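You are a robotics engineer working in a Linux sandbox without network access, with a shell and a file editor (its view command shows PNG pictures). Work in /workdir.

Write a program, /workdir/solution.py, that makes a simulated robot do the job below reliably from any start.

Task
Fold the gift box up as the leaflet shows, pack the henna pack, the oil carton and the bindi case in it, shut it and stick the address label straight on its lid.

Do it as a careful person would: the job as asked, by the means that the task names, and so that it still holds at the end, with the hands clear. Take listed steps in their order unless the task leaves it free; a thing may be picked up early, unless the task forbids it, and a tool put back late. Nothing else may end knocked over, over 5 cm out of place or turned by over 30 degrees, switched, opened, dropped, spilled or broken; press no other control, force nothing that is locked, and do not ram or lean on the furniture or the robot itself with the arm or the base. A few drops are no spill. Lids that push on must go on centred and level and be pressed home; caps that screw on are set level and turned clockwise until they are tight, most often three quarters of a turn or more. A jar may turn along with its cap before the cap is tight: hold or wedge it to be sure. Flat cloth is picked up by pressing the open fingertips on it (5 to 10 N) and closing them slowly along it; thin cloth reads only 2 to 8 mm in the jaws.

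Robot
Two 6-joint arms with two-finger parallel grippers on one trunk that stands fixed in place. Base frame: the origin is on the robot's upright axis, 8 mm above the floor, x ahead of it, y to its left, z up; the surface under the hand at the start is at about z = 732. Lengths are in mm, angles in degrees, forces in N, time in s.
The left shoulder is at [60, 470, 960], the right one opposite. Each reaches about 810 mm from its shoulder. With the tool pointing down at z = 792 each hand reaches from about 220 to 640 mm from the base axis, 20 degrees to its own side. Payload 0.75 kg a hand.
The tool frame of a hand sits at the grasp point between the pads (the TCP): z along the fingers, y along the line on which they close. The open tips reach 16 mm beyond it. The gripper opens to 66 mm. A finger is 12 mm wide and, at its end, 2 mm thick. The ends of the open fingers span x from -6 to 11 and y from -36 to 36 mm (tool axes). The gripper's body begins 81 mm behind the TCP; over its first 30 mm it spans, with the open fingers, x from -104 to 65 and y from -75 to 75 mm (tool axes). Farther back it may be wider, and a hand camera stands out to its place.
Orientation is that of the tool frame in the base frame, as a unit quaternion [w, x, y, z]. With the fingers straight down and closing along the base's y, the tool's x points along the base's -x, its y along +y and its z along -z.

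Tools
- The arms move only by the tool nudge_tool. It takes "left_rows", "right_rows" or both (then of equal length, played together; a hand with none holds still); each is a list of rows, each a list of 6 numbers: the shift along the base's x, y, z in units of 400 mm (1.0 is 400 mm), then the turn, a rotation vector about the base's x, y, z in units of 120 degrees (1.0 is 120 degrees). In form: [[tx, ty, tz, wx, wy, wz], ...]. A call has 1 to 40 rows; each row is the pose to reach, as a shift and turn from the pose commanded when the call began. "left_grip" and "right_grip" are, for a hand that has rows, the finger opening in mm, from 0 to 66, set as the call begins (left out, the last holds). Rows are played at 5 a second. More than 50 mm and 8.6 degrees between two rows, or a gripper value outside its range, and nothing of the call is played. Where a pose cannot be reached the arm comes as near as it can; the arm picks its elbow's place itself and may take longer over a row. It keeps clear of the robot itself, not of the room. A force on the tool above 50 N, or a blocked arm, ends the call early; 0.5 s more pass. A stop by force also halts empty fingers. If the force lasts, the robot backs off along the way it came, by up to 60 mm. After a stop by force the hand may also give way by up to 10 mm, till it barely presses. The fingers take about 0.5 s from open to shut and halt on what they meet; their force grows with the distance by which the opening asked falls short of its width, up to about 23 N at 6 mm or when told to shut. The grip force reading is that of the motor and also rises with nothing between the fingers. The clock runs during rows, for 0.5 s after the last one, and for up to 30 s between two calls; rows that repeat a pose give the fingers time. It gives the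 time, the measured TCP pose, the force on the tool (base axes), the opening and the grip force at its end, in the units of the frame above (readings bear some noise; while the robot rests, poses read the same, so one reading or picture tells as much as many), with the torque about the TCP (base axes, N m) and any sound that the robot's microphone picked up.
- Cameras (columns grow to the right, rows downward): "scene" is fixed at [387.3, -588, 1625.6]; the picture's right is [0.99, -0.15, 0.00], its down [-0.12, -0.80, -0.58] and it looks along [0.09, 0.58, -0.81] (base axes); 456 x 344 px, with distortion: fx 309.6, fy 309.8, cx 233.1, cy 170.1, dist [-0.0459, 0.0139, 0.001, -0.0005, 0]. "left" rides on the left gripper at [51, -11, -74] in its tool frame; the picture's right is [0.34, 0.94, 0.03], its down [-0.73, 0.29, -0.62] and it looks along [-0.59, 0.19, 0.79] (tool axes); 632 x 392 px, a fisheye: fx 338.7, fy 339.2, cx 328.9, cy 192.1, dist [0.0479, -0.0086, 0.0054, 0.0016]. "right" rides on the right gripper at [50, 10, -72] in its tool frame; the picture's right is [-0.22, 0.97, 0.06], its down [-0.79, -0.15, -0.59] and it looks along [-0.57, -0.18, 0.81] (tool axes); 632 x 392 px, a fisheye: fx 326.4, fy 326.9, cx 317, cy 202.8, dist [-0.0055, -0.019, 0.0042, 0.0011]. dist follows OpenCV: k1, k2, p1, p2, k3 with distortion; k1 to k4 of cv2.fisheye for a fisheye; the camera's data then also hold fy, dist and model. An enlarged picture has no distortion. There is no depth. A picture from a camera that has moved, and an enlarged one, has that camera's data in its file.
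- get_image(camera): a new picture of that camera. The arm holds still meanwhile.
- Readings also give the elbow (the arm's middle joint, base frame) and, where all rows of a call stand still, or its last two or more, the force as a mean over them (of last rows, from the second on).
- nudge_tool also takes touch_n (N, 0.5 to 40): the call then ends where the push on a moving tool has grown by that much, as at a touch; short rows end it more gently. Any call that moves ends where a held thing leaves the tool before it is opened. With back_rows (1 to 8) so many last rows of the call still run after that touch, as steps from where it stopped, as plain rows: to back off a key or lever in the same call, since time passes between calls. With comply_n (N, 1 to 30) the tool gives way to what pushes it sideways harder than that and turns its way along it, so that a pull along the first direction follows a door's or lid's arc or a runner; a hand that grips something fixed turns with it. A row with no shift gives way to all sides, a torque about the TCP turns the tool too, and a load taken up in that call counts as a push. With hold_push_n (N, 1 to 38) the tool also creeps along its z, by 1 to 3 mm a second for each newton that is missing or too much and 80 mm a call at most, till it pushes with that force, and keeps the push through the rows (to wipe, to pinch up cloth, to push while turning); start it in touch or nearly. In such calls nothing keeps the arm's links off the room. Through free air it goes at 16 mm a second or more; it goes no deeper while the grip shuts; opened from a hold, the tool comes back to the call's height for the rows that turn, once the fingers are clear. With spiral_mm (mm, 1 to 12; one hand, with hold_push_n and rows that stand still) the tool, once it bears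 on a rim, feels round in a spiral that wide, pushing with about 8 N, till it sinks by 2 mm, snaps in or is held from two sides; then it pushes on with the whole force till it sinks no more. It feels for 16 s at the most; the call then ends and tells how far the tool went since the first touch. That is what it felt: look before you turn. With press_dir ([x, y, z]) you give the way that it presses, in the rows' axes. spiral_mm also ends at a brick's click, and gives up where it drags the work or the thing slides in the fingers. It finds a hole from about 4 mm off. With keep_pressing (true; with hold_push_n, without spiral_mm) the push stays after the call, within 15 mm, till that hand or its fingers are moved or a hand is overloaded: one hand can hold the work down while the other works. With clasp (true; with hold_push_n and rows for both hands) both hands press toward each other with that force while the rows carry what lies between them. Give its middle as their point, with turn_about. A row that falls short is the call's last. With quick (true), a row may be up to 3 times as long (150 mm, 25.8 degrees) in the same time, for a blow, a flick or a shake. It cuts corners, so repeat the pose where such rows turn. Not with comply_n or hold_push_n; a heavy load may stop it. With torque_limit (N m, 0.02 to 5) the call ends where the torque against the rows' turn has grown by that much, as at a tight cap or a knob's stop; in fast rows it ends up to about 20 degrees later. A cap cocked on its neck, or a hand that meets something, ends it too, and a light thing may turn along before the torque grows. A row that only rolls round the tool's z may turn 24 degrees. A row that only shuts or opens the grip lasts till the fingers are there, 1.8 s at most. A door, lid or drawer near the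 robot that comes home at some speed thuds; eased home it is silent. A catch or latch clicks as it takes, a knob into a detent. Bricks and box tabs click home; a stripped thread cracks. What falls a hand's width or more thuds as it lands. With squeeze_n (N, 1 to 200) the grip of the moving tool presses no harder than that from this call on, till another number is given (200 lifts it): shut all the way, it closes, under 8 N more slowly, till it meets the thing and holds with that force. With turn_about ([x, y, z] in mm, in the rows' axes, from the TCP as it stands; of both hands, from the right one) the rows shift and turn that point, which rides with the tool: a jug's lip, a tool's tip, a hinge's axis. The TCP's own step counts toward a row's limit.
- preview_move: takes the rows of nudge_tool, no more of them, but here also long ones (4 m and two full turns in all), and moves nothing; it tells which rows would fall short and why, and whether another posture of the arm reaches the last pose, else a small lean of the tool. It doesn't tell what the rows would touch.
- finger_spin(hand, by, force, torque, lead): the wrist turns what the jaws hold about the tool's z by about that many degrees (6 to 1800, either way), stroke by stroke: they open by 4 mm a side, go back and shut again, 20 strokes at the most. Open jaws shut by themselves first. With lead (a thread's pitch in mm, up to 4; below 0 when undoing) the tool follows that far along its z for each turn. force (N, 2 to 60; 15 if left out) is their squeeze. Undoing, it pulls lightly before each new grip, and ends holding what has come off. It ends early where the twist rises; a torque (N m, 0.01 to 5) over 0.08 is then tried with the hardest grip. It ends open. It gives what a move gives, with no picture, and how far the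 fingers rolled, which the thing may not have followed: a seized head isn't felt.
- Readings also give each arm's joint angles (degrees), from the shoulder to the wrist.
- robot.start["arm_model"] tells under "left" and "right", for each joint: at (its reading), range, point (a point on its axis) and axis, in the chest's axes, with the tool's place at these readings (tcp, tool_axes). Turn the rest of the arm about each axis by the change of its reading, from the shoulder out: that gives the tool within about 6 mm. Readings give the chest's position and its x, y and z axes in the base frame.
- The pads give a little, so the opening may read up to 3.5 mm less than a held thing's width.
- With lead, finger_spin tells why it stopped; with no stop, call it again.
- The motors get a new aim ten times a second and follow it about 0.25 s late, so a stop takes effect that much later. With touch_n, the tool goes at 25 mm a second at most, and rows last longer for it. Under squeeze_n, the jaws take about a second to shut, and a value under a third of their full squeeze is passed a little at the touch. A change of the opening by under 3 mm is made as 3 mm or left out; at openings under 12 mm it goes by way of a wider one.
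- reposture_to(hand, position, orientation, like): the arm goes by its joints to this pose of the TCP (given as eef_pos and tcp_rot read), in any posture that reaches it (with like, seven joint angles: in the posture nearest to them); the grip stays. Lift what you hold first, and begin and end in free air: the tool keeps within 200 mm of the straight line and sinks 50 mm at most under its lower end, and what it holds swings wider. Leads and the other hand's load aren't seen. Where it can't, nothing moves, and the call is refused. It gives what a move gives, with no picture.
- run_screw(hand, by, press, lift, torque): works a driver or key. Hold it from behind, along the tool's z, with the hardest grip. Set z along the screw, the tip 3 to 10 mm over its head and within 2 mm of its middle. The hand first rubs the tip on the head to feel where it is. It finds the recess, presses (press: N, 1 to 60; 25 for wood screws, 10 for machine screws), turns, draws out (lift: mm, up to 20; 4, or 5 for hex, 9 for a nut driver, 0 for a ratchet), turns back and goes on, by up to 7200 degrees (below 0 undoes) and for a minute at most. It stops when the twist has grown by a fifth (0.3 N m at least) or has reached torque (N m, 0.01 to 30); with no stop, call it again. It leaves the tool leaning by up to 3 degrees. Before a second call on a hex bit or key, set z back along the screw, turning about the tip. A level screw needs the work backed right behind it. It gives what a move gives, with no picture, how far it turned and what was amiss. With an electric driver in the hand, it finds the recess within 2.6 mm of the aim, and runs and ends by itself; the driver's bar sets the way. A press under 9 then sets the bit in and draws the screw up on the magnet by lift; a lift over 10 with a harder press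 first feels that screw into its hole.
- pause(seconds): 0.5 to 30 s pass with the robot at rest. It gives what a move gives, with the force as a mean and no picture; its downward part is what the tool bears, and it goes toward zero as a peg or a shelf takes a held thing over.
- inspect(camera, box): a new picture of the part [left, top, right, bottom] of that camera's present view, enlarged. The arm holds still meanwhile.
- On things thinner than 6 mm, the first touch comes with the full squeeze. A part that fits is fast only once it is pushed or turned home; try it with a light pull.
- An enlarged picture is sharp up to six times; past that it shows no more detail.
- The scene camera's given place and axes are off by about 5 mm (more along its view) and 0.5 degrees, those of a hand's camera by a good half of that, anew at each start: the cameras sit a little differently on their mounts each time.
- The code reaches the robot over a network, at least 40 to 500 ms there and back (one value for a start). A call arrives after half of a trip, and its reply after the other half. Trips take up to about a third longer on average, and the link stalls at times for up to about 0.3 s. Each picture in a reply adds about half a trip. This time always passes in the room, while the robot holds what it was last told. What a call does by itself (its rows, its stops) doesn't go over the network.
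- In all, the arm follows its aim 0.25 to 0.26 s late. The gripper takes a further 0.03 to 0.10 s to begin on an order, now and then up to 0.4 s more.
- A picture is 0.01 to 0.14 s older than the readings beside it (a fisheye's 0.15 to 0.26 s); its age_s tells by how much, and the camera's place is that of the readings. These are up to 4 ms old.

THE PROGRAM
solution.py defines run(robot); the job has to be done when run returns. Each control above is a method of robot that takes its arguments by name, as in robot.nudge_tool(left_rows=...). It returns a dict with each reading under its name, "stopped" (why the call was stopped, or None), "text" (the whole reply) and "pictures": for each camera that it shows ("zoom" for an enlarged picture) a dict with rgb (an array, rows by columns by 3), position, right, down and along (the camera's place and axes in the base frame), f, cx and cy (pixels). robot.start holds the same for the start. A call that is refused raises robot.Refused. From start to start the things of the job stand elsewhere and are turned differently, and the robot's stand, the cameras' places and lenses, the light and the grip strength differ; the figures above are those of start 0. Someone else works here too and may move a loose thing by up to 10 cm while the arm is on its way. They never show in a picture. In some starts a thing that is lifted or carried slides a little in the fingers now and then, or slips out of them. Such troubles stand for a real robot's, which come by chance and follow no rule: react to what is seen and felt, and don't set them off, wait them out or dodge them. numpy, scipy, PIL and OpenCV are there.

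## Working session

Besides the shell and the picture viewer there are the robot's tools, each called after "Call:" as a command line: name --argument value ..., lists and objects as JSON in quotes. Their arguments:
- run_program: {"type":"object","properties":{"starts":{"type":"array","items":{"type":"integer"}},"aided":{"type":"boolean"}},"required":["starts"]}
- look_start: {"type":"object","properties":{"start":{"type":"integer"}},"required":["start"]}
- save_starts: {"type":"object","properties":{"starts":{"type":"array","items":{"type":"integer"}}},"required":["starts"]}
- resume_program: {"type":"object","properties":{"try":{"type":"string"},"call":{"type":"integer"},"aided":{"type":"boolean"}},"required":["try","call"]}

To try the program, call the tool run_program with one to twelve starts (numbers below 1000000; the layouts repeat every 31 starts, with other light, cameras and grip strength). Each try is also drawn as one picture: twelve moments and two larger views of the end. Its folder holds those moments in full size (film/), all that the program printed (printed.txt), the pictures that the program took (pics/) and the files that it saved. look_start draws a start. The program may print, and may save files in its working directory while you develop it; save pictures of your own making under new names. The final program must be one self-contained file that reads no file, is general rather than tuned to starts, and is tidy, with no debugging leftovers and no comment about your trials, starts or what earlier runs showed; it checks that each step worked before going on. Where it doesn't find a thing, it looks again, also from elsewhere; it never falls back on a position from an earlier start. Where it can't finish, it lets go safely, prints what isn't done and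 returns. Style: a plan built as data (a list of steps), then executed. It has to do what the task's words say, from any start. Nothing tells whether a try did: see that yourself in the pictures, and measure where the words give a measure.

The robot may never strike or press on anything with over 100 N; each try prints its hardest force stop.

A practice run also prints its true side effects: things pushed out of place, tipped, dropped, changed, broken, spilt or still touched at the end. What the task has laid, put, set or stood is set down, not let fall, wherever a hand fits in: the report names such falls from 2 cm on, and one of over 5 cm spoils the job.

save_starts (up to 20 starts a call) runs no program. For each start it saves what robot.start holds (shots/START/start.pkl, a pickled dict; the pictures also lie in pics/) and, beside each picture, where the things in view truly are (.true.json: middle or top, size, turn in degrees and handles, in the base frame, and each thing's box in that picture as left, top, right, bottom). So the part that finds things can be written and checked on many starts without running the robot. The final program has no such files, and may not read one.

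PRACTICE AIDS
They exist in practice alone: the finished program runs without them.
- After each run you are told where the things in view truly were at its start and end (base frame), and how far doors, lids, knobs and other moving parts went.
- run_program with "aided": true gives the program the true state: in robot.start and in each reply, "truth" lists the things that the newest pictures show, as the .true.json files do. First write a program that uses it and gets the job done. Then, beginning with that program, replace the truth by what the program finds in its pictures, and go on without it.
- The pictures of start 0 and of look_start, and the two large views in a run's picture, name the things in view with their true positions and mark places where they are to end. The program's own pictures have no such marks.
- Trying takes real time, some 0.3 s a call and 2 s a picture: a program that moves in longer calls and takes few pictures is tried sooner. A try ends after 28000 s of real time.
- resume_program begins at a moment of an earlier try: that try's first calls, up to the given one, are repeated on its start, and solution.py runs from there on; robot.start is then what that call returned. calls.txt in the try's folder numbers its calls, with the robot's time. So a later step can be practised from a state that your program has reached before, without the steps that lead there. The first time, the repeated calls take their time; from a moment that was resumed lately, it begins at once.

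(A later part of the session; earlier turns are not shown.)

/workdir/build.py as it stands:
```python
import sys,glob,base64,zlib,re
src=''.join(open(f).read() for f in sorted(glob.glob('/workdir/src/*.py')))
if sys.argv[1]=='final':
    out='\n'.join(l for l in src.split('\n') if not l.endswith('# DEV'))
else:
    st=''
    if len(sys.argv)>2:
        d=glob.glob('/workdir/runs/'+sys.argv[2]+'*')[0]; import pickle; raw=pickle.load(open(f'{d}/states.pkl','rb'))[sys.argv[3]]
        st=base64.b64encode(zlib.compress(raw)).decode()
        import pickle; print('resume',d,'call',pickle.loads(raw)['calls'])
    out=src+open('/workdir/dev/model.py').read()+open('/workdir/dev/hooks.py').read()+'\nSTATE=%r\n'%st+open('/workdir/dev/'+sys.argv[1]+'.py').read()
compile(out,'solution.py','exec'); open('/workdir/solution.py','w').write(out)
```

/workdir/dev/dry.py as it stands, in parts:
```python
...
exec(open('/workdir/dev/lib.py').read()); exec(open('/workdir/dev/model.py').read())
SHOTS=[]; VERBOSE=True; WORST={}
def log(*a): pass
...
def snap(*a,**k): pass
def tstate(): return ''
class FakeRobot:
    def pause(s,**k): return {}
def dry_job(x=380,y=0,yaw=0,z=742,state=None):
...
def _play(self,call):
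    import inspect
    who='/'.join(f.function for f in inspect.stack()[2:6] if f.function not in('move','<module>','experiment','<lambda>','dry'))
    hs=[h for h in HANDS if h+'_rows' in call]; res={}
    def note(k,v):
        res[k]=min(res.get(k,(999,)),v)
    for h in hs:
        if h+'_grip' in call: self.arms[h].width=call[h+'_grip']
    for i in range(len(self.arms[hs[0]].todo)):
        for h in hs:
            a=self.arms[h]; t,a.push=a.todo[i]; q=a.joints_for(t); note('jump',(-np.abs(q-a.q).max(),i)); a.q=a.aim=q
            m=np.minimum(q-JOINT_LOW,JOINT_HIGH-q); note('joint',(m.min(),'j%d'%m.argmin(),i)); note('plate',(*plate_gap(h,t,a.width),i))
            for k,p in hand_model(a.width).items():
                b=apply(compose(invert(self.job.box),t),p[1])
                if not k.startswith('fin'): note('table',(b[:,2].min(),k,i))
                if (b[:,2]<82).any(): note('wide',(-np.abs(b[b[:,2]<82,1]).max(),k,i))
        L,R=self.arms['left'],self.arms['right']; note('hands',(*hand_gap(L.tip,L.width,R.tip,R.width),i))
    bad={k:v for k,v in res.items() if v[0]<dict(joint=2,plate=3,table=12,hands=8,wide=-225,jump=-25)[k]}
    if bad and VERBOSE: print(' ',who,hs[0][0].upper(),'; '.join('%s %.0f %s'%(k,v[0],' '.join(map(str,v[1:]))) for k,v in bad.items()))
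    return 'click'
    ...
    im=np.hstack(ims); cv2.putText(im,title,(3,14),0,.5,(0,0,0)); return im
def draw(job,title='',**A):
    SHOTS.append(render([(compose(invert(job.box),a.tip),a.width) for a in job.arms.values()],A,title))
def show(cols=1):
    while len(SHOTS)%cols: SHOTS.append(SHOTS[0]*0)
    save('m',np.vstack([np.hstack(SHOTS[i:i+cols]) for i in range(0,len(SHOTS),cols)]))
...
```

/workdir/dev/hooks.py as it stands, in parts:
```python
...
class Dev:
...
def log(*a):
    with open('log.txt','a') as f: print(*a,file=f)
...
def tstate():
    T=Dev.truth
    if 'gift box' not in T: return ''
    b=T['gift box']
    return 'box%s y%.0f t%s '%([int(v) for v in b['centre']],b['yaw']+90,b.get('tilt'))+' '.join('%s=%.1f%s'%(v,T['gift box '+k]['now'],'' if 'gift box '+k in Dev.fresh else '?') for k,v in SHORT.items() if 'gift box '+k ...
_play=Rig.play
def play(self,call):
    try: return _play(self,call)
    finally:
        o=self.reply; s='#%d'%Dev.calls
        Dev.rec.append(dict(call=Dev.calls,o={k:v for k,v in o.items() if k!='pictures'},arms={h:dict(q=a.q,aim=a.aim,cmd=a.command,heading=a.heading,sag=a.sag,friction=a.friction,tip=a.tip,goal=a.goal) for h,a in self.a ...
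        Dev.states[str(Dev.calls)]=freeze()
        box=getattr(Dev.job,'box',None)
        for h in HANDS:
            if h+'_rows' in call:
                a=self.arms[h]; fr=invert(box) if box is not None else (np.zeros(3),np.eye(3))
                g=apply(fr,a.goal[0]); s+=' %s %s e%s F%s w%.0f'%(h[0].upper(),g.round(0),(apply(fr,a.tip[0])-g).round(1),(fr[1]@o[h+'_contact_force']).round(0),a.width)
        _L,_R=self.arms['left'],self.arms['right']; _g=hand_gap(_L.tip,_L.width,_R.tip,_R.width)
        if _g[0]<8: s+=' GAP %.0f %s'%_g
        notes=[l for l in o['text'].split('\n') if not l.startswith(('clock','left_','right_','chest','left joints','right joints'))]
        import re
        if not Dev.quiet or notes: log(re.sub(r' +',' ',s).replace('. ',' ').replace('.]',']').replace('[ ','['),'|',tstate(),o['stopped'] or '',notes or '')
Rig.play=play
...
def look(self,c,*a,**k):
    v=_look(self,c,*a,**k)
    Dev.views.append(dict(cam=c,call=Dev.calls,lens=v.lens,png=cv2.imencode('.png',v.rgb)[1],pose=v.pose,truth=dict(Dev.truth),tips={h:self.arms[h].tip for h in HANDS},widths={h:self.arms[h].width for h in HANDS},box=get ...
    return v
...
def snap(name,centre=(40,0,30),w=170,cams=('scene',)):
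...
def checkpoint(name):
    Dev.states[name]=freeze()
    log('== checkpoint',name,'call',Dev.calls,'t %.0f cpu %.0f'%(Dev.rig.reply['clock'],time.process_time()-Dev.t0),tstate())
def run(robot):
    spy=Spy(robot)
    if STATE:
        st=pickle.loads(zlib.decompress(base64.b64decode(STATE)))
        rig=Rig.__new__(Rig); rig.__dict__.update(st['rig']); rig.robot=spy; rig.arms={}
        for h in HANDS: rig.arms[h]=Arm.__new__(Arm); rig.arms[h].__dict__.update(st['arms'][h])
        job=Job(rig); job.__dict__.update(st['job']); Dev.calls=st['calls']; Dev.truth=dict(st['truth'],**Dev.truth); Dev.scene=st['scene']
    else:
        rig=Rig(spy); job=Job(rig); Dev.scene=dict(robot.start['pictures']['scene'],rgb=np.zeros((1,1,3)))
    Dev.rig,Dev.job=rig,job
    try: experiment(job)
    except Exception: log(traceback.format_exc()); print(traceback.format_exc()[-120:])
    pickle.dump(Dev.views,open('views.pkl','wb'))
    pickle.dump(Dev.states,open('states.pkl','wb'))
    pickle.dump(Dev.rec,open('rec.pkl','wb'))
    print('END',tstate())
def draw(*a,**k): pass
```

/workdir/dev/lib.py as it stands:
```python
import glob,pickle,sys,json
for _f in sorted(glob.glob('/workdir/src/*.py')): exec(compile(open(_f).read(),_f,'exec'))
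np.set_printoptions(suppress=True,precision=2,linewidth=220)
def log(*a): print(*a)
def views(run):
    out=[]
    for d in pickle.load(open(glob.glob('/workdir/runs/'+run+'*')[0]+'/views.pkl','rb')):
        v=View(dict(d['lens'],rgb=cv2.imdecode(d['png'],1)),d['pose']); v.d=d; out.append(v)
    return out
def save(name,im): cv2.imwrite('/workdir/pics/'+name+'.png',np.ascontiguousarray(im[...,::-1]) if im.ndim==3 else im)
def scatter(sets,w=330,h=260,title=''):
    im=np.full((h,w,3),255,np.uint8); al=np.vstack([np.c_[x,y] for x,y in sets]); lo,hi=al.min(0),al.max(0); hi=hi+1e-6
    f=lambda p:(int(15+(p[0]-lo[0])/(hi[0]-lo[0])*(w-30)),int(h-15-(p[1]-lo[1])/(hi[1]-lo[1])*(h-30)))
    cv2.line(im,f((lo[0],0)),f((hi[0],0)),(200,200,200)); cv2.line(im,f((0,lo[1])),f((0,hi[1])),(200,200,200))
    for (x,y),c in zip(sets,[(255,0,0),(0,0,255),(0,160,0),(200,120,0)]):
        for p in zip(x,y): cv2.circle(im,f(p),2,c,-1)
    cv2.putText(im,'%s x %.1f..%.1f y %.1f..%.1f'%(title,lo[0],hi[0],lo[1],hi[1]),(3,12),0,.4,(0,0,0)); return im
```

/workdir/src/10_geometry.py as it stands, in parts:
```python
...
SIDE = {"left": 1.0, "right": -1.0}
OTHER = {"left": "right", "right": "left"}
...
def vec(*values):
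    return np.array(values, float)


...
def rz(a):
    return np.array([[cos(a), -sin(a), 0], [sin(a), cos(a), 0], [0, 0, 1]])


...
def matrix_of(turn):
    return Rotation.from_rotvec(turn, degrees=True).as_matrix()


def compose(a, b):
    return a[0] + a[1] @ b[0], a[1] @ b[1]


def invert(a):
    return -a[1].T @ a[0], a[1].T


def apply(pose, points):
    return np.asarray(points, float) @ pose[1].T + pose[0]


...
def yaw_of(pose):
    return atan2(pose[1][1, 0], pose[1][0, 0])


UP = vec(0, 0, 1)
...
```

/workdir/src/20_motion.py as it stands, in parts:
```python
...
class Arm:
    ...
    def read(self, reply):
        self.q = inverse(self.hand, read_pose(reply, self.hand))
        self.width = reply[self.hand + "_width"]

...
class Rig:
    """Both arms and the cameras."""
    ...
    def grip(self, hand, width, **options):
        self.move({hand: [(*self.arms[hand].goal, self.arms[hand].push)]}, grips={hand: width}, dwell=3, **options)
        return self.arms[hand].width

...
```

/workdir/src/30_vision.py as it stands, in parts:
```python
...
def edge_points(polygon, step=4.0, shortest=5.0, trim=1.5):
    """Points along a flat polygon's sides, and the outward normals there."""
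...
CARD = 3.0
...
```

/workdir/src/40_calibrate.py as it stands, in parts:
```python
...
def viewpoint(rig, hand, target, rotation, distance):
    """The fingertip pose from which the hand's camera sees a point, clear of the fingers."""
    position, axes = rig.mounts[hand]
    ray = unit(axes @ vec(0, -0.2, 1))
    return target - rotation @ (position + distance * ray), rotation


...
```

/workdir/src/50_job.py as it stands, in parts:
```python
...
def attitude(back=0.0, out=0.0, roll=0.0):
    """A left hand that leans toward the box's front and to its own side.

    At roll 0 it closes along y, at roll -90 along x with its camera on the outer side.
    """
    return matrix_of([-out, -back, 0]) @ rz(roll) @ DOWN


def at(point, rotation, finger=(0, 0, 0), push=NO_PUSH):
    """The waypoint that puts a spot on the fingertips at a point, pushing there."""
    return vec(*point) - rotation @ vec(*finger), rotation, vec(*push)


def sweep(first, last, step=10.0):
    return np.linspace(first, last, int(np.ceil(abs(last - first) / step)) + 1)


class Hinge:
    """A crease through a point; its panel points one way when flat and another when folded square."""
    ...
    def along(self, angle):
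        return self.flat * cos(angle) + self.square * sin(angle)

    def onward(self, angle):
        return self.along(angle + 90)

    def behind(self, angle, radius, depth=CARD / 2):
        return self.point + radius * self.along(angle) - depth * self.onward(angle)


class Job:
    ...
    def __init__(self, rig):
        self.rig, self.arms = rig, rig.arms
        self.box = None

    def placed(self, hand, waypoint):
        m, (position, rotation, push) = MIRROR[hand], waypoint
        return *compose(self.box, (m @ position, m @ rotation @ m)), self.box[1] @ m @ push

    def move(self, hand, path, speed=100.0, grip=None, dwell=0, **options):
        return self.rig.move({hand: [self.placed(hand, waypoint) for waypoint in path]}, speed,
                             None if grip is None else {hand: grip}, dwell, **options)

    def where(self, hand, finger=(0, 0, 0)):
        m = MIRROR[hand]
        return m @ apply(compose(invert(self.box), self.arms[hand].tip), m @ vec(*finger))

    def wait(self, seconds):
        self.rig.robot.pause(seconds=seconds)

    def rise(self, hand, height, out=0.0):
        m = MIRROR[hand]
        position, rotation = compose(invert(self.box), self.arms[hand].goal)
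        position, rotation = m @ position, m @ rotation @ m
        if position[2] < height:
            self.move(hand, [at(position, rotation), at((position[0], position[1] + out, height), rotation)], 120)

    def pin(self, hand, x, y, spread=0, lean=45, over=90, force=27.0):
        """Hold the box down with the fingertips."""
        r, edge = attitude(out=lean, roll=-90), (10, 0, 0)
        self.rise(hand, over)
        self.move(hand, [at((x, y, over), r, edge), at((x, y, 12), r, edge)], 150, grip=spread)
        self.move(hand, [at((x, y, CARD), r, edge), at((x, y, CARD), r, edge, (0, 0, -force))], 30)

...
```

```bash
cd /workdir && cat > src/35_model.py <<'E'


# ---------------------------------------------------------------- the box as hinged panels

def both_halves(half):
    return half + [(x, -y) for x, y in half[::-1]]


def list_panels():
    """Name: (parent, a point on its crease, the way it lies from there when flat, its flat outline)."""
    ear = [(54.3, 85), (101.6, 85), (100, 106.7), (85.9, 131.4), (58.3, 131.4), (54.3, 127.4)]
    wing = [(105.8, 77), (108.8, 88.5), (118, 100), (133, 111.8), (148.5, 120), (181.5, 120), (196.1, 77)]
    panels = {
        "floor": (None, None, None, both_halves([(-51.6, 88.3), (51.6, 88.3)])),
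        "front": ("floor", (-51.6, 0), (-1, 0), both_halves([(-94.2, 3), (-98.5, 8.4), (-103.7, 10), (-103.7, 85), (-51.6, 85)])),
        "back": ("floor", (51.6, 0), (1, 0), both_halves([(51.6, 85), (104.6, 85)])),
        "lid": ("back", (104.6, 0), (1, 0), both_halves([(104.6, 77), (202.6, 77)])),
        "flap": ("lid", (202.6, 0), (1, 0), both_halves([(202.6, 72), (229, 72), (236.5, 70), (242.8, 65.3), (247.2, 59), (249.2, 51.7)]))}
    for side, s in SIDE.items():
        for name, parent, y, outline in (
                ("front ear", "front", 85, [(-x, y) for x, y in ear]),
                ("back ear", "back", 85, ear),
                ("wing", "lid", 77, wing),
                ("outer", "floor", 88.3, [(-52.3, 88.3), (52.3, 88.3), (52.3, 141.4), (-52.3, 141.4)]),
                ("top", side + " outer", 141.4, [(-48.4, 141.4), (48.4, 141.4), (48, 147.9), (-48, 147.9)]),
                ("inner", side + " top", 147.9, [(-48, 147.9), (48, 147.9), (45.4, 197.5), (-45.4, 197.5)])):
            panels[f"{side} {name}"] = parent, (0, s * y), (0, s), [(x, s * y) for x, y in outline]
    return panels


PANELS = list_panels()


def panel_poses(angles):
    """For each panel, the pose that takes it from the flat blank to its place in the box's frame."""
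    poses = {"floor": (np.zeros(3), np.eye(3))}
    for name, (parent, point, flat, _) in list(PANELS.items())[1:]:
        turn, pivot = matrix_of(angles.get(name, 0.0) * vec(flat[1], -flat[0], 0)), vec(*point, CARD / 2)
        poses[name] = compose(poses[parent], (pivot - turn @ pivot, turn))
    return poses
E
python3 - <<'E'
import re
s=open('/workdir/src/50_job.py').read()
s=s[:s.index('    def pin(self')]
s=s.replace("        self.box = None\n","        self.box = None\n        self.angles = {}\n")
s+='''    def stand_by(self, hand, roll=-90):
        self.rise(hand, 75)
        self.move(hand, [at((-15, 175, 125), attitude(10, 20, roll))], 150)

    def pin(self, hand, x, y, spread=0, lean=45, over=90, force=30.0):
        """Hold the box down with the fingertips."""
        r, edge = attitude(out=lean, roll=-90), (10, 0, 0)
        self.rise(hand, over)
        self.move(hand, [at((x, y, over), r, edge), at((x, y, 12), r, edge)], 150, grip=spread)
        self.move(hand, [at((x, y, CARD), r, edge), at((x, y, CARD), r, edge, (0, 0, -force))], 30)

    def pry(self, hand, hinge, radius, inward, r, finger, angle, preloads, effort):
        """Lift a flat panel by the friction of one pad on its cut edge."""
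        edge, inward = hinge.behind(0, radius), vec(*inward)
        outside = edge - 4 * inward
        self.move(hand, [at(outside + 90 * UP, r, finger), at(outside + 8 * UP, r, finger)], 150, grip=66)
        self.move(hand, [at(outside, r, finger), at(outside, r, finger, -2 * UP)], 25)
        log('  down', self.where(hand, finger) - edge)  # DEV
        self.move(hand, [at(edge, r, finger, share * preloads[0] * inward - 2 * UP) for share in (0.5, 1)], 15)
        log('  set', self.where(hand, finger) - edge)  # DEV
        axis, path = np.cross(hinge.flat, hinge.square), []
        for share in np.linspace(0, 1, 30):
            a = angle * (0.25 * share + 0.75 * share ** 2)
            preload = np.interp(a, (30, angle), preloads) * matrix_of(a * axis) @ inward
            path.append(at(hinge.behind(a, radius), r, finger, preload + effort * np.tanh(a / 15) * hinge.onward(a)))
        self.move(hand, path, 80, dwell=8)
        log('  miss', self.where(hand, finger) - hinge.behind(angle, radius))  # DEV
        away = -matrix_of(0.5 * angle * axis) @ inward
        self.move(hand, [at(hinge.behind(0.75 * angle, radius) + 2 * away, r, finger),
                         at(hinge.behind(0.7 * angle, radius) + 14 * away, r, finger)], 60)

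    def fold_front(self, hand):
        self.pin(OTHER[hand], 15, 55, 50)
        hinge = Hinge((-51.6, 32, CARD / 2), (-1, 0, 0))
        self.pry(hand, hinge, 52.1, (1, 0, 0), attitude(back=7, roll=-90), (2, -33, 0), 72, (11, 4), 3.8)
        self.pin(OTHER[hand], 45, 70, 66, over=15)
        hinge, finger = Hinge((-51.6, 35, CARD / 2), (-1, 0, 0)), (8, -33, 0)
        path = [at(hinge.behind(12, 62), attitude(14, 5, -90), finger)]
        path += [at(hinge.behind(a, 44), attitude(max(0, 14 - a / 8), min(22, 5 + a / 4), -90), finger,
                    min(4.5, a / 15) * hinge.onward(a)) for a in sweep(15, 140)]
        self.move(hand, path, 60)
        draw(self, 'f', F=138)  # DEV
        self.wait(10)
        r = attitude(0, 22, -90)
        self.move(hand, [at(hinge.behind(a, 46), r, finger, max(0, a - 100) / 10 * hinge.onward(a)) for a in sweep(125, 60)]
                  + [at((-80, 45, 80), r, finger)], 80)

    def fold_back(self, hand):
        def spot(angle, radius, y, depth, out, effort):
            hinge = Hinge((51.6, y, CARD / 2), (1, 0, 0))
            return at(hinge.behind(angle, radius, depth), attitude(0, out, -90), push=effort * hinge.onward(angle))
        self.pry(hand, Hinge((51.6, 72, CARD / 2), (1, 0, 0)), 164, (0, -1, 0), attitude(back=30, out=12), (10, 33, 0), 55, (5, 4), 1.3)
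        self.move(hand, [at((170, 90, 140), attitude(30, 12)), at((150, 170, 110), attitude(0, 35, -90))], 150)
        self.pin(OTHER[hand], -22, 76, 24, 52, over=10)
        self.move(hand, [spot(18, 113, 135, 24, 35, 0)], 150, grip=0)
        rows = (18, 113, 112, 24, 35, 0), (40, 110, 100, 20, 45, 1.5), (65, 95, 80, 16, 50, 2), (90, 75, 68, 12, 50, 2), (115, 55, 60, 6, 45, 3), (140, 47, 55, 5, 35, 4.5)
        self.move(hand, [spot(*row) for row in rows], 60)
        draw(self, 'b', F=78, B=138)  # DEV
        self.wait(10)
        self.move(hand, [spot(115, 55, 60, 6, 45, 2), spot(80, 70, 75, 12, 50, 0), spot(62, 80, 85, 12, 50, 0), spot(62, 90, 150, 12, 40, 0)], 80)

    def fold_ear(self, hand, wall):
        s = 1 if wall == "back" else -1
        upright = Hinge((s * 51.6, 85, CARD / 2), (s, 0, 0))
        angle = self.angles[wall]
        hinge = Hinge(upright.behind(angle, 10, 0), (0, 1, 0), upright.onward(angle))

        def spot(a, effort=0.0, radius=35):
            share = np.clip(a / 90, 0, 1)
            r = attitude(20 * share if s > 0 else 10 - 10 * share, 42 if s > 0 else 32, -90)
            return at(hinge.behind(a, radius, 4 + 2.5 * share), r, push=effort * hinge.onward(a))

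        first = spot(-28, radius=42)
        self.move(hand, [at(first[0] + (0, 35, 85), first[1]), at(first[0] + (0, 0, 4), first[1])], 150, grip=0)
        self.move(hand, [spot(a, 1.7) for a in sweep(0, 145, 15)], 70)
        draw(self, 'e', F=78, B=78, **{'Lbe' if s > 0 else 'Lfe': 145})  # DEV
        self.wait(3)
        last = spot(45, radius=45)
        self.move(hand, [spot(110), spot(80), last, at(last[0] + (0, 45, 60), last[1])], 100)

    def fold_side(self, hand):
        outer = Hinge((-46.2, 88.3, CARD / 2), (0, 1, 0))
        self.pry(hand, outer, 92, (1, 0, 0), attitude(back=9, roll=-90), (2, -33, 0), 75, (5, 4), 1.4)
        self.move(hand, [at((-40, 150, 125), attitude(15, 0, -60))], 120)
        r, finger = attitude(back=26), (8, -20, 0)
        outer, top = Hinge((-6, 88.3, CARD / 2), (0, 1, 0)), Hinge((-6, 86, 54), (0, 0, 1), (0, -1, 0))
        self.move(hand, [at((-6, 205, 110), r, finger), at(outer.behind(22, 116), r, finger)], 150, grip=40)
        self.move(hand, [at(outer.behind(a, 96, 5), r, finger) for a in sweep(28, 90)], 80)
        draw(self, 's', F=78, B=78, Lbe=85, Lfe=85, Rbe=80, Rfe=80, Lo=90)  # DEV
        self.move(hand, [at(top.behind(a, 40 - a / 15, 4), r, finger, 3 * top.onward(min(a, 90))) for a in sweep(10, 120)], 50)
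        snap('roll')  # DEV
        for width, z in ((32, 28), (24, 20), (16, 14)):
            self.move(hand, [at((-6, 90.5, z), r, (8, width / 2, 0), -3 * UP)], 25, grip=width)
        draw(self, 's', F=78, B=78, Lbe=85, Lfe=85, Rbe=80, Rfe=80, Lo=90, Lt=90, Li=80)  # DEV
        self.move(hand, [at((-6, 85, 12), r, (8, 0, 0))], 25, grip=0, dwell=5)
        snap('pinch', cams=[hand, OTHER[hand]])  # DEV
        self.rig.grip(hand, 30)
'''
open('/workdir/src/50_job.py','w').write(s)
h=open('/workdir/dev/hooks.py').read()
h+='''
TNAME={'front':'front wall','back':'back wall','lid':'lid','flap':'tuck flap'}; TCENTRE={'front':(-77.7,0),'back':(78.2,0),'lid':(154.5,0)}
for _h,_s in SIDE.items():
    for _k,_v,_c in (('front ear','front ear',(-76.7,107.1)),('back ear','back ear',(76.7,107.1)),('wing','lid wing',(155.2,96.2)),('outer','outer wall',(0,114.9)),('top','wall top',(0,144.8)),('inner','inner wall',(0,173.8))):
        TNAME[_h+' '+_k]=_h+' '+_v; TCENTRE[_h+' '+_k]=(_c[0],_s*_c[1])
def true_box(T,fresh,z):
    A={k:T['gift box '+v]['now'] for k,v in TNAME.items() if 'gift box '+v in T}; P=panel_poses(A); b=T['gift box']
    pairs=[(np.zeros(3),b['centre'])]+[(apply(P[k],vec(*c,1.5)),T['gift box '+TNAME[k]]['centre']) for k,c in TCENTRE.items() if 'gift box '+TNAME[k] in fresh]
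    m,t=np.array([p[0] for p in pairs]),np.array([p[1] for p in pairs])
    x=least_squares(lambda x:np.r_[((m@rz(x[2]).T-t)[:,:2]+x[:2]).ravel(),x[2]-b['yaw']-90],[*b['centre'][:2],b['yaw']+90]).x
    return (vec(x[0],x[1],z),rz(x[2])),A
def relocate(job):
    job.box,job.angles=true_box(Dev.truth,Dev.fresh,job.box[0][2]); log('  relocate',job.box[0],'%.1f'%yaw_of(job.box))
'''
h=h.replace("truth=dict(Dev.truth),tips","truth=dict(Dev.truth),fresh=set(Dev.fresh),tips")
open('/workdir/dev/hooks.py','w').write(h)
d=open('/workdir/dev/dry.py').read()
d=d.replace("def tstate(): return ''","def tstate(): return ''\ndef relocate(job): job.angles={'front':78,'back':78}\nRig.look=lambda *a:None")
d=d.replace("def draw(job,title='',**A):\n","def draw(job,title='',**A):\n    import os\n    if title not in os.environ.get('DRAW','').split(','): return\n")
open('/workdir/dev/dry.py','w').write(d)
E
cat > dev/e3.py <<'E'
def survey(job,hand):
    job.stand_by(hand)
    for r,d in ((attitude(0,35,-90),270),(attitude(25,25,-50),290)):
        _,R,_=job.placed(hand,at((0,0,0),r))
        job.rig.move({hand:[viewpoint(job.rig,hand,apply(job.box,vec(10,30*SIDE[hand],20)),R,d)]},150,dwell=1)
        job.rig.look(hand)
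    job.stand_by(hand); relocate(job)
def experiment(job):
    job.fold_front('left')
    job.pin('right',15,45,60,over=15); survey(job,'left'); checkpoint('front')
    job.fold_back('left')
    job.pin('right',0,50,50,over=10); survey(job,'left'); checkpoint('back')
    job.fold_ear('left','back'); job.fold_ear('left','front'); survey(job,'left'); checkpoint('ears')
    job.fold_side('left'); survey(job,'left'); checkpoint('side')
E
DRAW=f,b,e,s python3 dev/dry.py e3
```

```text
(384, 35, -3)
  _m/survey L jump -45 7
  _m/stand_by/survey L jump -29 0
  _m/fold_back L wide -260 cam 3
  _m/fold_back L wide -248 cam 0
  _m/survey L jump -45 7
  _m/stand_by/survey L jump -29 0
  _m/fold_ear L wide -259 cam 6
  _m/fold_ear L joint -5 j5 8; wide -252 cam 2
  _m/fold_ear L joint -5 j5 1; wide -264 cam 6
  _m/fold_ear L wide -241 cam 6
  _m/fold_ear L wide -241 cam 0
  _m/fold_ear L wide -240 cam 5
  _m/survey L jump -45 7
  _m/stand_by/survey L jump -29 0
  _m/fold_side L wide -255 fin+1 14
  _m/fold_side L wide -245 fin+1 0
  _m/survey L jump -45 7
  _m/stand_by/survey L jump -29 0
```

View /workdir/pics/m.png

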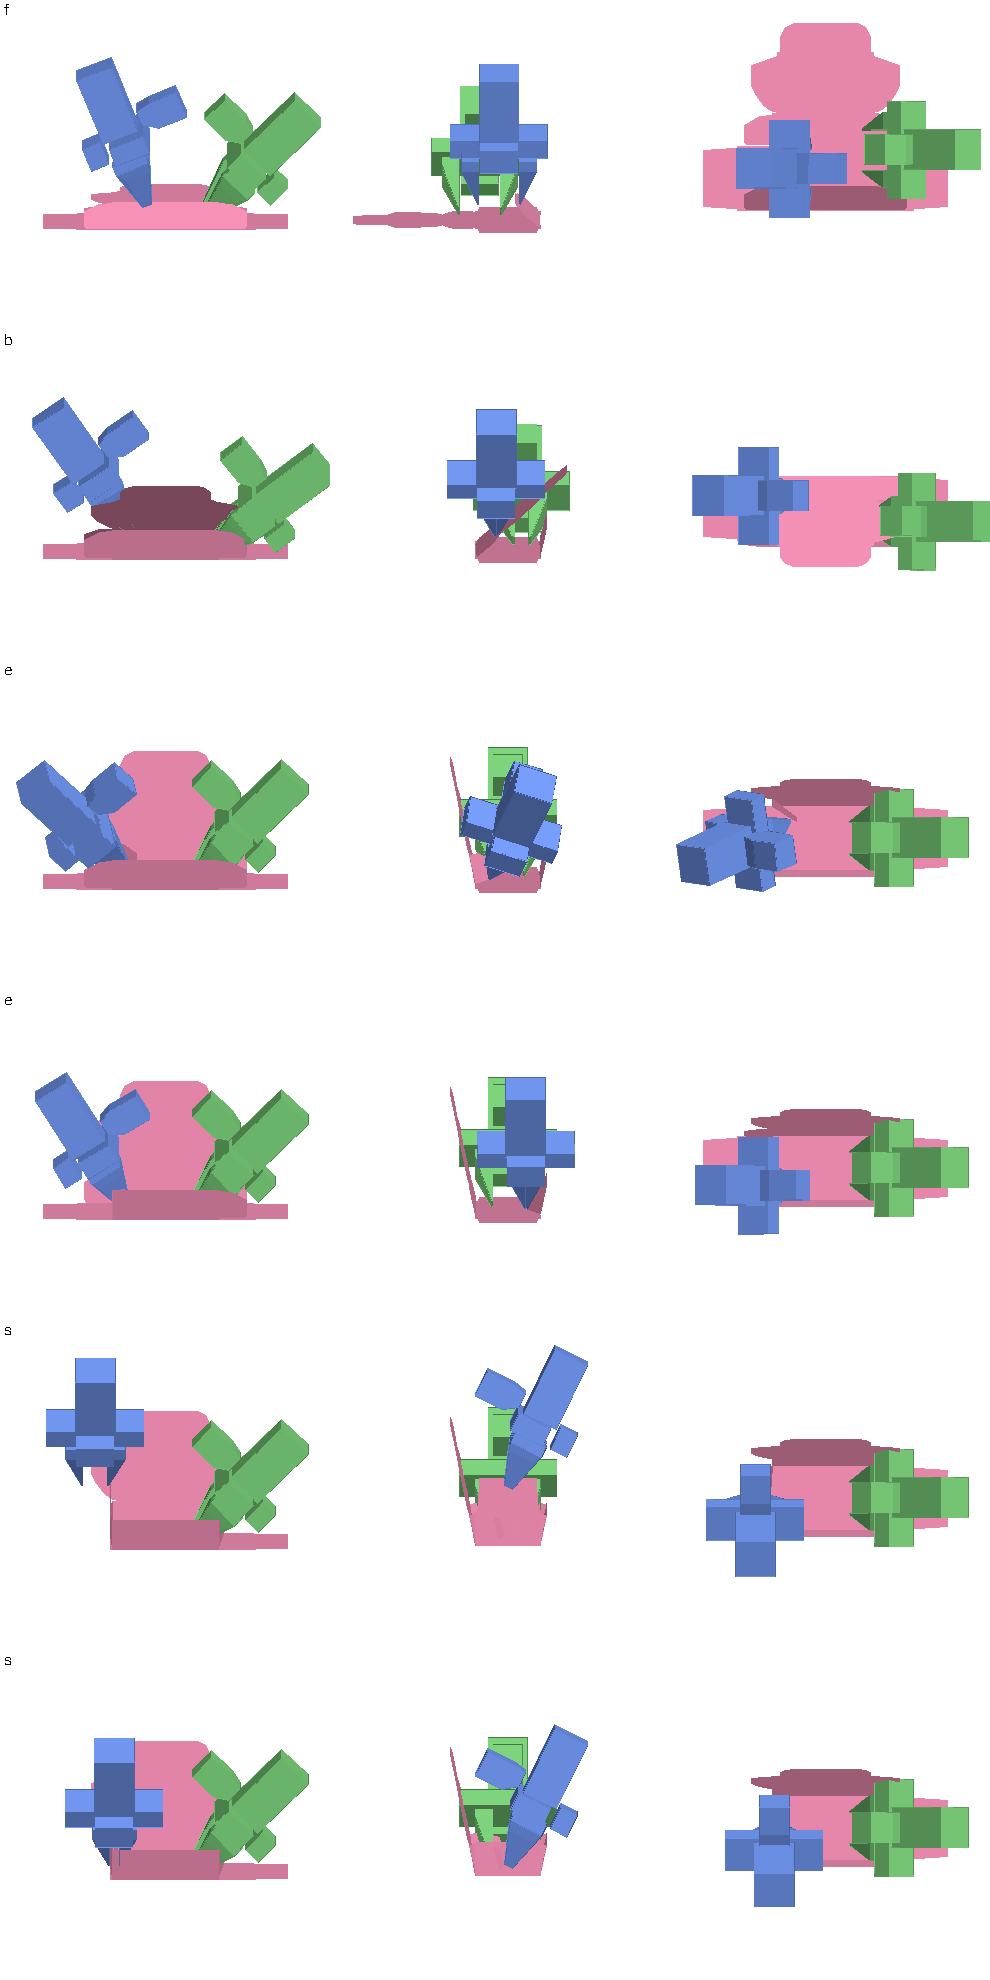

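```bash
cd /workdir && python3 - <<'E'
s=open('src/50_job.py').read()
s=s.replace("upright.behind(angle, 10, 0)","upright.behind(angle, 17, 0)")
s=s.replace("""radius=35):
            share = np.clip(a / 90, 0, 1)
            r = attitude(20 * share if s > 0 else 10 - 10 * share, 42 if s > 0 else 32, -90)
            return at(hinge.behind(a, radius, 4 + 2.5 * share), r, push=effort * hinge.onward(a))""","""radius=32):
            r = attitude(0, np.interp(a, (0, 145), (30, 55) if s > 0 else (20, 40)), -90)
            return at(hinge.behind(a, radius, 5), r, push=effort * hinge.onward(a))""")
s=s.replace("spot(-28, radius=42)","spot(-32, radius=40)").replace("first[0] + (0, 35, 85)","first[0] + (0, 25, 70)").replace("(0, 45, 60)","(0, 30, 60)")
s=s.replace("spot(18, 113, 135, 24, 35, 0)","spot(18, 113, 135, 24, 20, 0)").replace("(18, 113, 112, 24, 35, 0), (40, 110, 100, 20, 45","(18, 113, 112, 24, 28, 0), (40, 110, 100, 20, 45")
open('src/50_job.py','w').write(s)
e=open('dev/e3.py').read().replace("attitude(25,25,-50)","attitude(25,-5,-20)"); open('dev/e3.py','w').write(e)
d=open('dev/dry.py').read()
d=d.replace("        L,R=self.arms['left'],self.arms['right']; note(","""                if not k.startswith('fin'):
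                    for n,c in cards.items(): note('card',((apply(compose(invert(t),self.job.box),c)@p[2][:,:3].T+p[2][:,3]).max(1).min(),k,n,i))
        L,R=self.arms['left'],self.arms['right']; note(""")
d=d.replace("res={}\n","res={}\n    cards={n:apply(p,edge_points(PANELS[n][3],8)[0]+1.5*UP) for n,p in panel_poses(self.job.angles).items()}\n")
d=d.replace("wide=-225","wide=-240,card=2")
open('dev/dry.py','w').write(d)
E
python3 dev/dry.py e3; python3 build.py e3 006 cal
```

```text
(384, 35, -3)
  _m/pry/fold_back L card -9 rail flap 11
  _m/pry/fold_back L card -7 body flap 2
  _m/pry/fold_back L card -7 body flap 1
  _m/pry/fold_back L card -14 cam flap 24
  _m/pry/fold_back L card -15 cam flap 3
  _m/fold_back L card -6 cam flap 0
  _m/pin/fold_back R card -14 rail right wing 0
  _m/fold_back L card -15 rail left wing 21
  _m/fold_back L card -12 rail left wing 0
  _m/pin R card -8 rail right wing 5
  _m/pin R card -8 rail right wing 1
  _m/fold_ear L card -4 rail left wing 11
  _m/fold_ear L wide -246 cam 4; card 1 rail left wing 0
  _m/fold_side L wide -255 fin+1 14
  _m/fold_side L wide -245 fin+1 0
resume /workdir/runs/006_start1 call 45
```

```bash
cd /workdir && sed -i "s/job.pin('right',0,50,50,over=10)/job.pin('right',-12,55,36,over=10)/" dev/e3.py && sed -i "s/def relocate(job): job.angles={'front':78,'back':78}/def relocate(job): pass/" dev/dry.py && python3 - <<'E'
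s=open('src/50_job.py').read()
s=s.replace("""[at((-80, 45, 80), r, finger)], 80)
""","""[at((-80, 45, 80), r, finger)], 80)
        self.angles["front"] = 78
""").replace("""spot(62, 90, 150, 12, 40, 0)], 80)
""","""spot(62, 90, 150, 12, 40, 0)], 80)
        self.angles["back"] = 78
""")
open('src/50_job.py','w').write(s)
E
python3 dev/dry.py e3; python3 build.py e3 006 cal
```

```text
(384, 35, -3)
  _m/pin R card 2 rail right wing 7
  _m/fold_ear L card -4 rail left wing 11
  _m/fold_ear L wide -246 cam 4; card 1 rail left wing 0
  _m/fold_side L wide -255 fin+1 14
  _m/fold_side L wide -245 fin+1 0
resume /workdir/runs/006_start1 call 45
```

Call:
resume_program --try "006_start1" --call 45 --aided true

```text
start 1: the program ran to its end; ended at 215 s after 43 calls; force stops 1, the hardest at 50 N; side effects: bk box is still touched; bk box left back ear is still touched; picture: runs/023_start1/film.png
truly, at the start (base frame, mm): gift box middle [384.0, 35.0, 745.0], turned -93.0 degrees; henna pack middle [612.0, 349.0, 759.0], turned 135.0 degrees; gift box inside top [388.0, 34.0, 746.0], turned -93.0 degrees; oil carton middle [575.0, 295.0, 761.0], turned 101.0 degrees; bindi case middle [511.0, 272.0, 759.0], turned 57.0 degrees; address label middle [411.0, -401.0, 818.0], turned -70.0 degrees; gift box left inner wall middle [394.0, 208.0, 745.0], turned to -0.0 degrees (shut 90.0, open 0.0); gift box left wall top middle [392.0, 179.0, 745.0], turned to -0.0 degrees (shut 90.0, open 0.0); gift box left outer wall middle [390.0, 149.0, 745.0], turned to -0.0 degrees (shut 90.0, open 0.0); gift box left front ear middle [313.0, 146.0, 745.0], turned to -0.0 degrees (shut 90.0, open 0.0); gift box right front ear middle [301.0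, -68.0, 745.0], turned to -0.0 degrees (shut 90.0, open 0.0); gift box left back ear middle [466.0, 137.0, 745.0], turned to 0.0 degrees (shut 90.0, open 0.0); gift box right outer wall middle [377.0, -80.0, 745.0], turned to -0.0 degrees (shut 90.0, open 0.0); gift box right wall top middle [376.0, -110.0, 745.0], turned to -0.0 degrees (shut 90.0, open 0.0); gift box front wall middle [306.0, 39.0, 745.0], turned to 0.0 degrees (shut 90.0, open 0.0); gift box right inner wall middle [374.0, -139.0, 745.0], turned to -0.0 degrees (shut 90.0, open 0.0)
truly, at the end (base frame, mm): gift box middle [381.0, 33.0, 745.0], turned -96.0 degrees; henna pack middle [612.0, 349.0, 759.0], turned 135.0 degrees; gift box inside top [385.0, 33.0, 746.0], turned -96.0 degrees; oil carton middle [575.0, 295.0, 761.0], turned 101.0 degrees; bindi case middle [511.0, 272.0, 759.0], turned 57.0 degrees; address label middle [411.0, -401.0, 818.0], turned -70.0 degrees; gift box left back ear middle [468.0, 132.0, 745.0], turned to -0.2 degrees (shut 90.0, open 0.0); gift box right outer wall middle [370.0, -81.0, 745.0], turned to 0.8 degrees (shut 90.0, open 0.0); gift box right front ear middle [312.0, -68.0, 769.0], turned to -1.4 degrees (shut 90.0, open 0.0); gift box front wall middle [323.0, 39.0, 770.0], turned to 75.4 degrees (shut 90.0, open 0.0); gift box left wall top middle [395.0, 178.0, 745.0], turned to 0.0 degrees (shut 90.0, open 0.0); gift box left outer wall middle [392.0, 148.0, 745.0], turned to 0.3 degrees (shut 90.0, open 0.0); gift box right wall top middle [367.0, -111.0, 745.0], turned to -0.0 degrees (shut 90.0, open 0.0); gift box left inner wall middle [398.0, 206.0, 745.0], turned to 0.0 degrees (shut 90.0, open 0.0); gift box left lid wing middle [544.0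, 110.0, 759.0], turned to 34.4 degrees (shut 90.0, open 0.0); gift box right back ear middle [447.0, -81.0, 745.0], turned to 0.0 degrees (shut 90.0, open 0.0)
truly, parts that move: gift box left inner wall turns from 90 (shut) to 0 (open) degrees: -0 at the start, -0 to -0 on the way, 0 at the end; gift box left wall top turns from 90 (shut) to 0 (open) degrees: -0 at the start, -0 to -0 on the way, 0 at the end; gift box left outer wall turns from 90 (shut) to 0 (open) degrees: -0 at the start, -0 to 0.3 on the way, 0.3 at the end; gift box left front ear turns from 90 (shut) to 0 (open) degrees: -0 at the start, -6.6 to -0 on the way, -0.6 at the end; gift box right front ear turns from 90 (shut) to 0 (open) degrees: -0 at the start, -6.6 to -0 on the way, -1.4 at the end; gift box left back ear turns from 90 (shut) to 0 (open) degrees: 0 at the start, -0.2 to 0 on the way, -0.2 at the end; gift box right outer wall turns from 90 (shut) to 0 (open) degrees: -0 at the start, -0 to 1 on the way, 0.8 at the end; gift box right wall top turns from 90 (shut) to 0 (open) degrees: -0 at the start, -0 to -0 on the way, -0 at the end
^^
  File "solution.py", line 278, in play
    raise Failed("a move ended early")
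<run_path>.Failed: a move ended early

END box[381, 33, 745] y-6 t0 F=75.4 B=17.9? Lw=34.4 Rfe=-1.4
```

```bash
cd /workdir && ./L 023 110 210
```

```text
runs/023_start1
09:24
#46 R [15 -48 19] e[0.5 -0.8 -1.1] F[-2 -4 3] w50 | box[384, 35, 745] y-3 t0   
#47 R [15 -48 10] e[1.3 -1 -0.5] F[4 5 29] w50 | box[384, 35, 745] y-3 t0   
#48 L [-75 30 12] e[-0.3 0.3 1.6] F[1 -1 2] w66 | box[384, 34, 745] y-3 t0   
#49 L [-75 30 4] e[-0.4 0.8 -2.4] F[1 -0 2] w66 | box[384, 34, 745] y-3 t0   
  down [-4.46  0.82 -2.32]
#50 L [-71 30 4] e[-1.6 1.6 -2.7] F[-11 4 -8] w66 | box[384, 34, 745] y-3 t0   
  set [-1.63  1.73 -2.49]
#51 L [-36 30 55] e[-1.9 3.1 -0.3] F[-11 10 8] w66 | box[384, 34, 745] y-3 t0 F=68.8  
  miss [-1.93  3.4   0.03]
#52 L [-65 30 53] e[-0 0 0.1] F[4 -5 -2] w66 | box[384, 34, 745] y-3 t0 F=34.7  
#53 R [15 -48 15] e[1.7 0.9 1.4] F[5 4 -4] w50 | box[384, 34, 745] y-3 t0 F=34.7  
#54 R [45 -63 19] e[1.9 -0.2 0.8] F[-3 -2 3] w66 | box[384, 34, 745] y-3 t0 F=34.7  
#55 R [45 -63 10] e[2.3 -1 -0.4] F[5 6 26] w66 | box[384, 34, 745] y-3 t0 F=34.7  
#56 L [14 28 34] e[-2 -1.3 1.9] F[-8 4 8] w66 | box[384, 35, 745] y-4 t0 F=136.6 Lfe=-2.6 Rfe=-2.6  
#58 L [-47 38 83] e[-0.7 -0.7 0.2] F[4 -4 -2] w66 | box[384, 34, 745] y-4 t0 F=81.7  
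#59 R [45 -63 15] e[3.4 0.7 0.8] F[4 4 -4] w66 | box[384, 34, 745] y-4 t0 F=81.7  
#60 R [15 -38 19] e[-1 1.8 -0.1] F[-1 -1 2] w60 | box[384, 34, 745] y-4 t0 F=81.7  
#61 R [15 -38 10] e[-1.8 0.7 -0.4] F[3 5 28] w60 | box[384, 35, 745] y-4 t0 F=81.7  
#62 L [-15 175 125] e[0.8 0.3 0.9] F[4 -3 -1] w66 | box[384, 35, 745] y-4 t0 F=81.7  
#63 L [-5 161 123] e[-0 -0.3 -1.5] F[-5 1 1] w66 | box[384, 35, 745] y-4 t0 F=81.7  
#65 L [-118 19 156] e[0.4 -0.4 -1.1] F[-2 6 0] w66 | box[384, 35, 745] y-4 t0 F=81.7  
#67 L [-15 175 125] e[0.1 0.5 -1.4] F[-4 3 0] w66 | box[384, 35, 745] y-4 t0 F=81.7  
  relocate [384.35  34.53 744.69] -3.8
== checkpoint front call 67 t 147 cpu 0 box[384, 35, 745] y-4 t0 F=81.7
#68 L [223 44 20] e[1.2 0.2 1.7] F[1 -0 3] w66 | box[384, 35, 745] y-4 t0 F=81.7  
#69 L [223 44 12] e[-0.2 1.5 0.7] F[-2 2 7] w66 | box[384, 35, 745] y-4 t0 F=81.7  
  down [-0.43  5.57  0.97]
#70 L [223 40 12] e[0.6 1.1 1.3] F[-8 10 3] w66 | box[384, 35, 745] y-4 t0 F=81.7  
  set [0.29 1.05 1.28]
#71 L [154 40 146] e[0.8 1.4 -2 ] F[8 -3 -2] w66 | box[384, 34, 745] y-4 t0 F=81.7 B=46.7 lid=11.3  
  miss [ 0.68  1.37 -2.06]
#72 L [188 54 114] e[0.4 -1.6 4.3] F[5 -5 0] w66 | box[384, 34, 745] y-4 t0 F=81.7 B=14.1 lid=-1.2  
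#73 L [150 170 110] e[0.5 -0.4 -0.7] F[-8 1 0] w66 | box[384, 34, 745] y-4 t0 F=81.7 B=14.1 lid=-1.2  
#74 R [-22 -70 20] e[-0.6 0.3 -0.8] F[2 3 -4] w24 | box[380, 34, 745] y-5 t1 F=79.9 B=15.0 lid=-1.2? Rfe=-1.5  
#75 R [-22 -70 11] e[-1.1 -0.7 -0.3] F[-0 0 33] w24 | box[380, 34, 745] y-5 t0 F=78.7 B=15.0 lid=-1.2? Rfe=-2.2  
#76 L [166 135 14] e[-1.1 -1.3 0.7] F[-8 4 2] w0 | box[380, 34, 745] y-5 t0 F=78.5 B=15.0 lid=-1.1 Rfe=-2.1  
#77 L [19 55 36] e[-8.4 -1.8 -4.8] F[-3 3 1] w0 | box[381, 34, 745] y-5 t0 F=78.5 B=17.9 lid=-1.1? Rfe=-1.8 Ro=1.0  
#79 L [104 150 75] e[0.8 -0.1 -0.4] F[6 -2 -3] w0 | box[381, 34, 745] y-5 t0 F=78.5 B=17.9 lid=-1.1? Lw=34.5 Rfe=-1.8 Ro=1.0  
#80 R [-12 -48 19] e[1.1 -0.5 0.3] F[-0 -0 -3] w36 | box[381, 34, 751] y-5 t7 F=75.4 B=17.9 lid=-1.1? Lw=34.5 Rfe=-1.4 Ro=1.0  
#81 R [-12 -48 10] e[0.5 -0.9 -0.4] F[3 3 27] w36 | box[381, 34, 745] y-5 t0 F=75.4 B=17.9 lid=-1.1? Lw=34.5 Rfe=-1.4  
#82 L [-15 175 125] e[0.8 -0.2 0.8] F[5 -2 -2] w0 | box[381, 34, 745] y-5 t0 F=75.4 B=17.9 lid=-1.1? Lw=34.5? Rfe=-1.4  
#83 L [-5 161 123] e[0 -0.3 -1.7] F[-4 1 -0] w0 | box[381, 34, 745] y-5 t0 F=75.4 B=17.9 lid=-1.1? Lw=34.5? Rfe=-1.4  
#85 L [-118 19 156] e[1.1 0 -1.6] F[-1 5 -0] w0 | box[381, 34, 745] y-5 t0 F=75.4 B=17.9 Lw=34.5? Rfe=-1.4  
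#87 L [-15 175 125] e[-0.5 1.1 -1.6] F[-5 1 1] w0 | box[381, 34, 745] y-5 t0 F=75.4 B=17.9 Lw=34.5? Rfe=-1.4  
  relocate [380.65  33.9  744.69] -5.4
== checkpoint back call 87 t 212 cpu 1 box[381, 34, 745] y-5 t0 F=75.4 B=17.9 Lw=34.5? Rfe=-1.4
#88 L [76 116 -13] e[4.9 11.3 21.1] F[-1 1 2] w0 | box[381, 33, 745] y-6 t0 F=75.4 B=17.9? Lw=34.4 Rfe=-1.4 stopped in row 8 (left hand): the force on the tool passed its limit at 50 N (the readings are from af
Traceback (most recent call last):
<run_path>.Failed: a move ended early
```

```bash
cd /workdir && python3 - <<'E'
s=open('src/50_job.py').read()
a=s.index("        away = -matrix_of(0.5"); b=s.index("    def fold_front")
s=s[:a]+'''
    def let_down(self, hand, hinge, radius, away, r, finger, angle):
        self.move(hand, [at(hinge.behind(0.75 * angle, radius) + 2 * vec(*away), r, finger),
                         at(hinge.behind(0.7 * angle, radius) + 14 * vec(*away), r, finger)], 60)

'''+s[b:]
s=s.replace("""72, (11, 4), 3.8)
""","""72, (11, 4), 3.8)
        self.let_down(hand, hinge, 52.1, hinge.along(36), attitude(back=7, roll=-90), (2, -33, 0), 72)
""").replace("""75, (5, 4), 1.4)
""","""75, (5, 4), 1.4)
        self.let_down(hand, outer, 92, (-1, 0, 0), attitude(back=9, roll=-90), (2, -33, 0), 75)
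""")
a=s.index("    def fold_back"); b=s.index("    def fold_ear")
s=s[:a]+'''    def fold_back(self, hand):
        def spot(angle, y, back, out, roll, effort, preload=0.0, width=66):
            hinge = Hinge((51.6, y, CARD / 2), (1, 0, 0))
            return at(hinge.behind(angle, 163), attitude(back, out, roll), (10, width / 2, 0), effort * hinge.onward(angle) - vec(0, preload, 0))

        self.pin(OTHER[hand], -11, 72, 30, 52, over=10, force=34)
        self.pry(hand, Hinge((51.6, 72, CARD / 2), (1, 0, 0)), 164, (0, -1, 0), attitude(back=30, out=12), (10, 33, 0), 55, (5, 3.5), 1.3)
        self.move(hand, [spot(70, 72, 15, 12, -15, 1.3, 3), spot(85, 72, 0, 15, -45, 1.3, 2), spot(100, 72, 0, 20, -70, 1.3, 1), spot(118, 72, 0, 20, -80, 1.3, 1)], 70)
        self.wait(8)
        self.move(hand, [spot(a, 72, -10, 30, -90, 0) for a in (105, 90, 75, 60, 50)] + [spot(50, 55, -10, 30, -90, 0)], 120)
        checkpoint('back1')  # DEV
        self.pin(OTHER[hand], -8, 152, 30, 35, over=12)
        self.move(hand, [spot(a, 55, -10, 30, -90, 1.3, width=44) for a in sweep(55, 147)], 90, grip=44)
        draw(self, 'b', F=78, B=138, lid=11)  # DEV
        self.wait(10)
        self.move(hand, [spot(a, 55, -10, 30, -90, 0, width=44) for a in sweep(135, 72)] + [at((62, 130, 225), attitude(0, 25, -90))], 120)
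        self.angles["back"] = 78

'''+s[b:]
open('src/50_job.py','w').write(s)
e=open('dev/e3.py').read()
e=e[:e.index('def experiment')]
open('dev/survey.py','w').write(e)
open('dev/e3.py','w').write('''def experiment(job):
    job.fold_back('left')
    job.pin('right',-12,55,30,over=10); survey(job,'left'); checkpoint('back')
    if job.angles['back']<50: return
    job.fold_ear('left','back'); job.fold_ear('left','front'); survey(job,'left'); checkpoint('ears')
    job.fold_side('left'); survey(job,'left'); checkpoint('side')
''')
b=open('build.py').read().replace("open('/workdir/dev/hooks.py').read()","open('/workdir/dev/hooks.py').read()+open('/workdir/dev/survey.py').read()"); open('build.py','w').write(b)
d=open('dev/dry.py').read().replace("SHOTS=[];","exec(open('/workdir/dev/survey.py').read())\nSHOTS=[];"); open('dev/dry.py','w').write(d)
h=open('dev/hooks.py').read()
h=h.replace("'|',tstate(),o['stopped']","'|',tchange(),o['stopped']").replace("_play=Rig.play","""def tchange():
    s=tstate().replace(', ',',').replace('?','').split(); old=getattr(Dev,'last',[]); Dev.last=s
    return ' '.join(x for x in s if x not in old)
_play=Rig.play""").replace("'%s=%.1f%s'","'%s=%.0f%s'").replace("print(traceback.format_exc()[-120:])","print(traceback.format_exc()[-50:])")
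open('dev/hooks.py','w').write(h)
E
python3 dev/dry.py e3 023 front; python3 build.py e3 023 front
```

```text
  _m/pin/fold_back R wide -267 cam 3
  _m/pin/fold_back R wide -269 cam 0
  _m/rise/pin R wide -269 cam 0
  _m/pin R wide -248 cam 0
  _m/pin R card 2 rail right wing 1
  _m/fold_ear L card -4 rail left wing 11
  _m/fold_ear L wide -246 cam 4; card 1 rail left wing 0
  _m/fold_side L wide -255 fin+1 14
  _m/fold_side L wide -245 fin+1 0
resume /workdir/runs/023_start1 call 67
```

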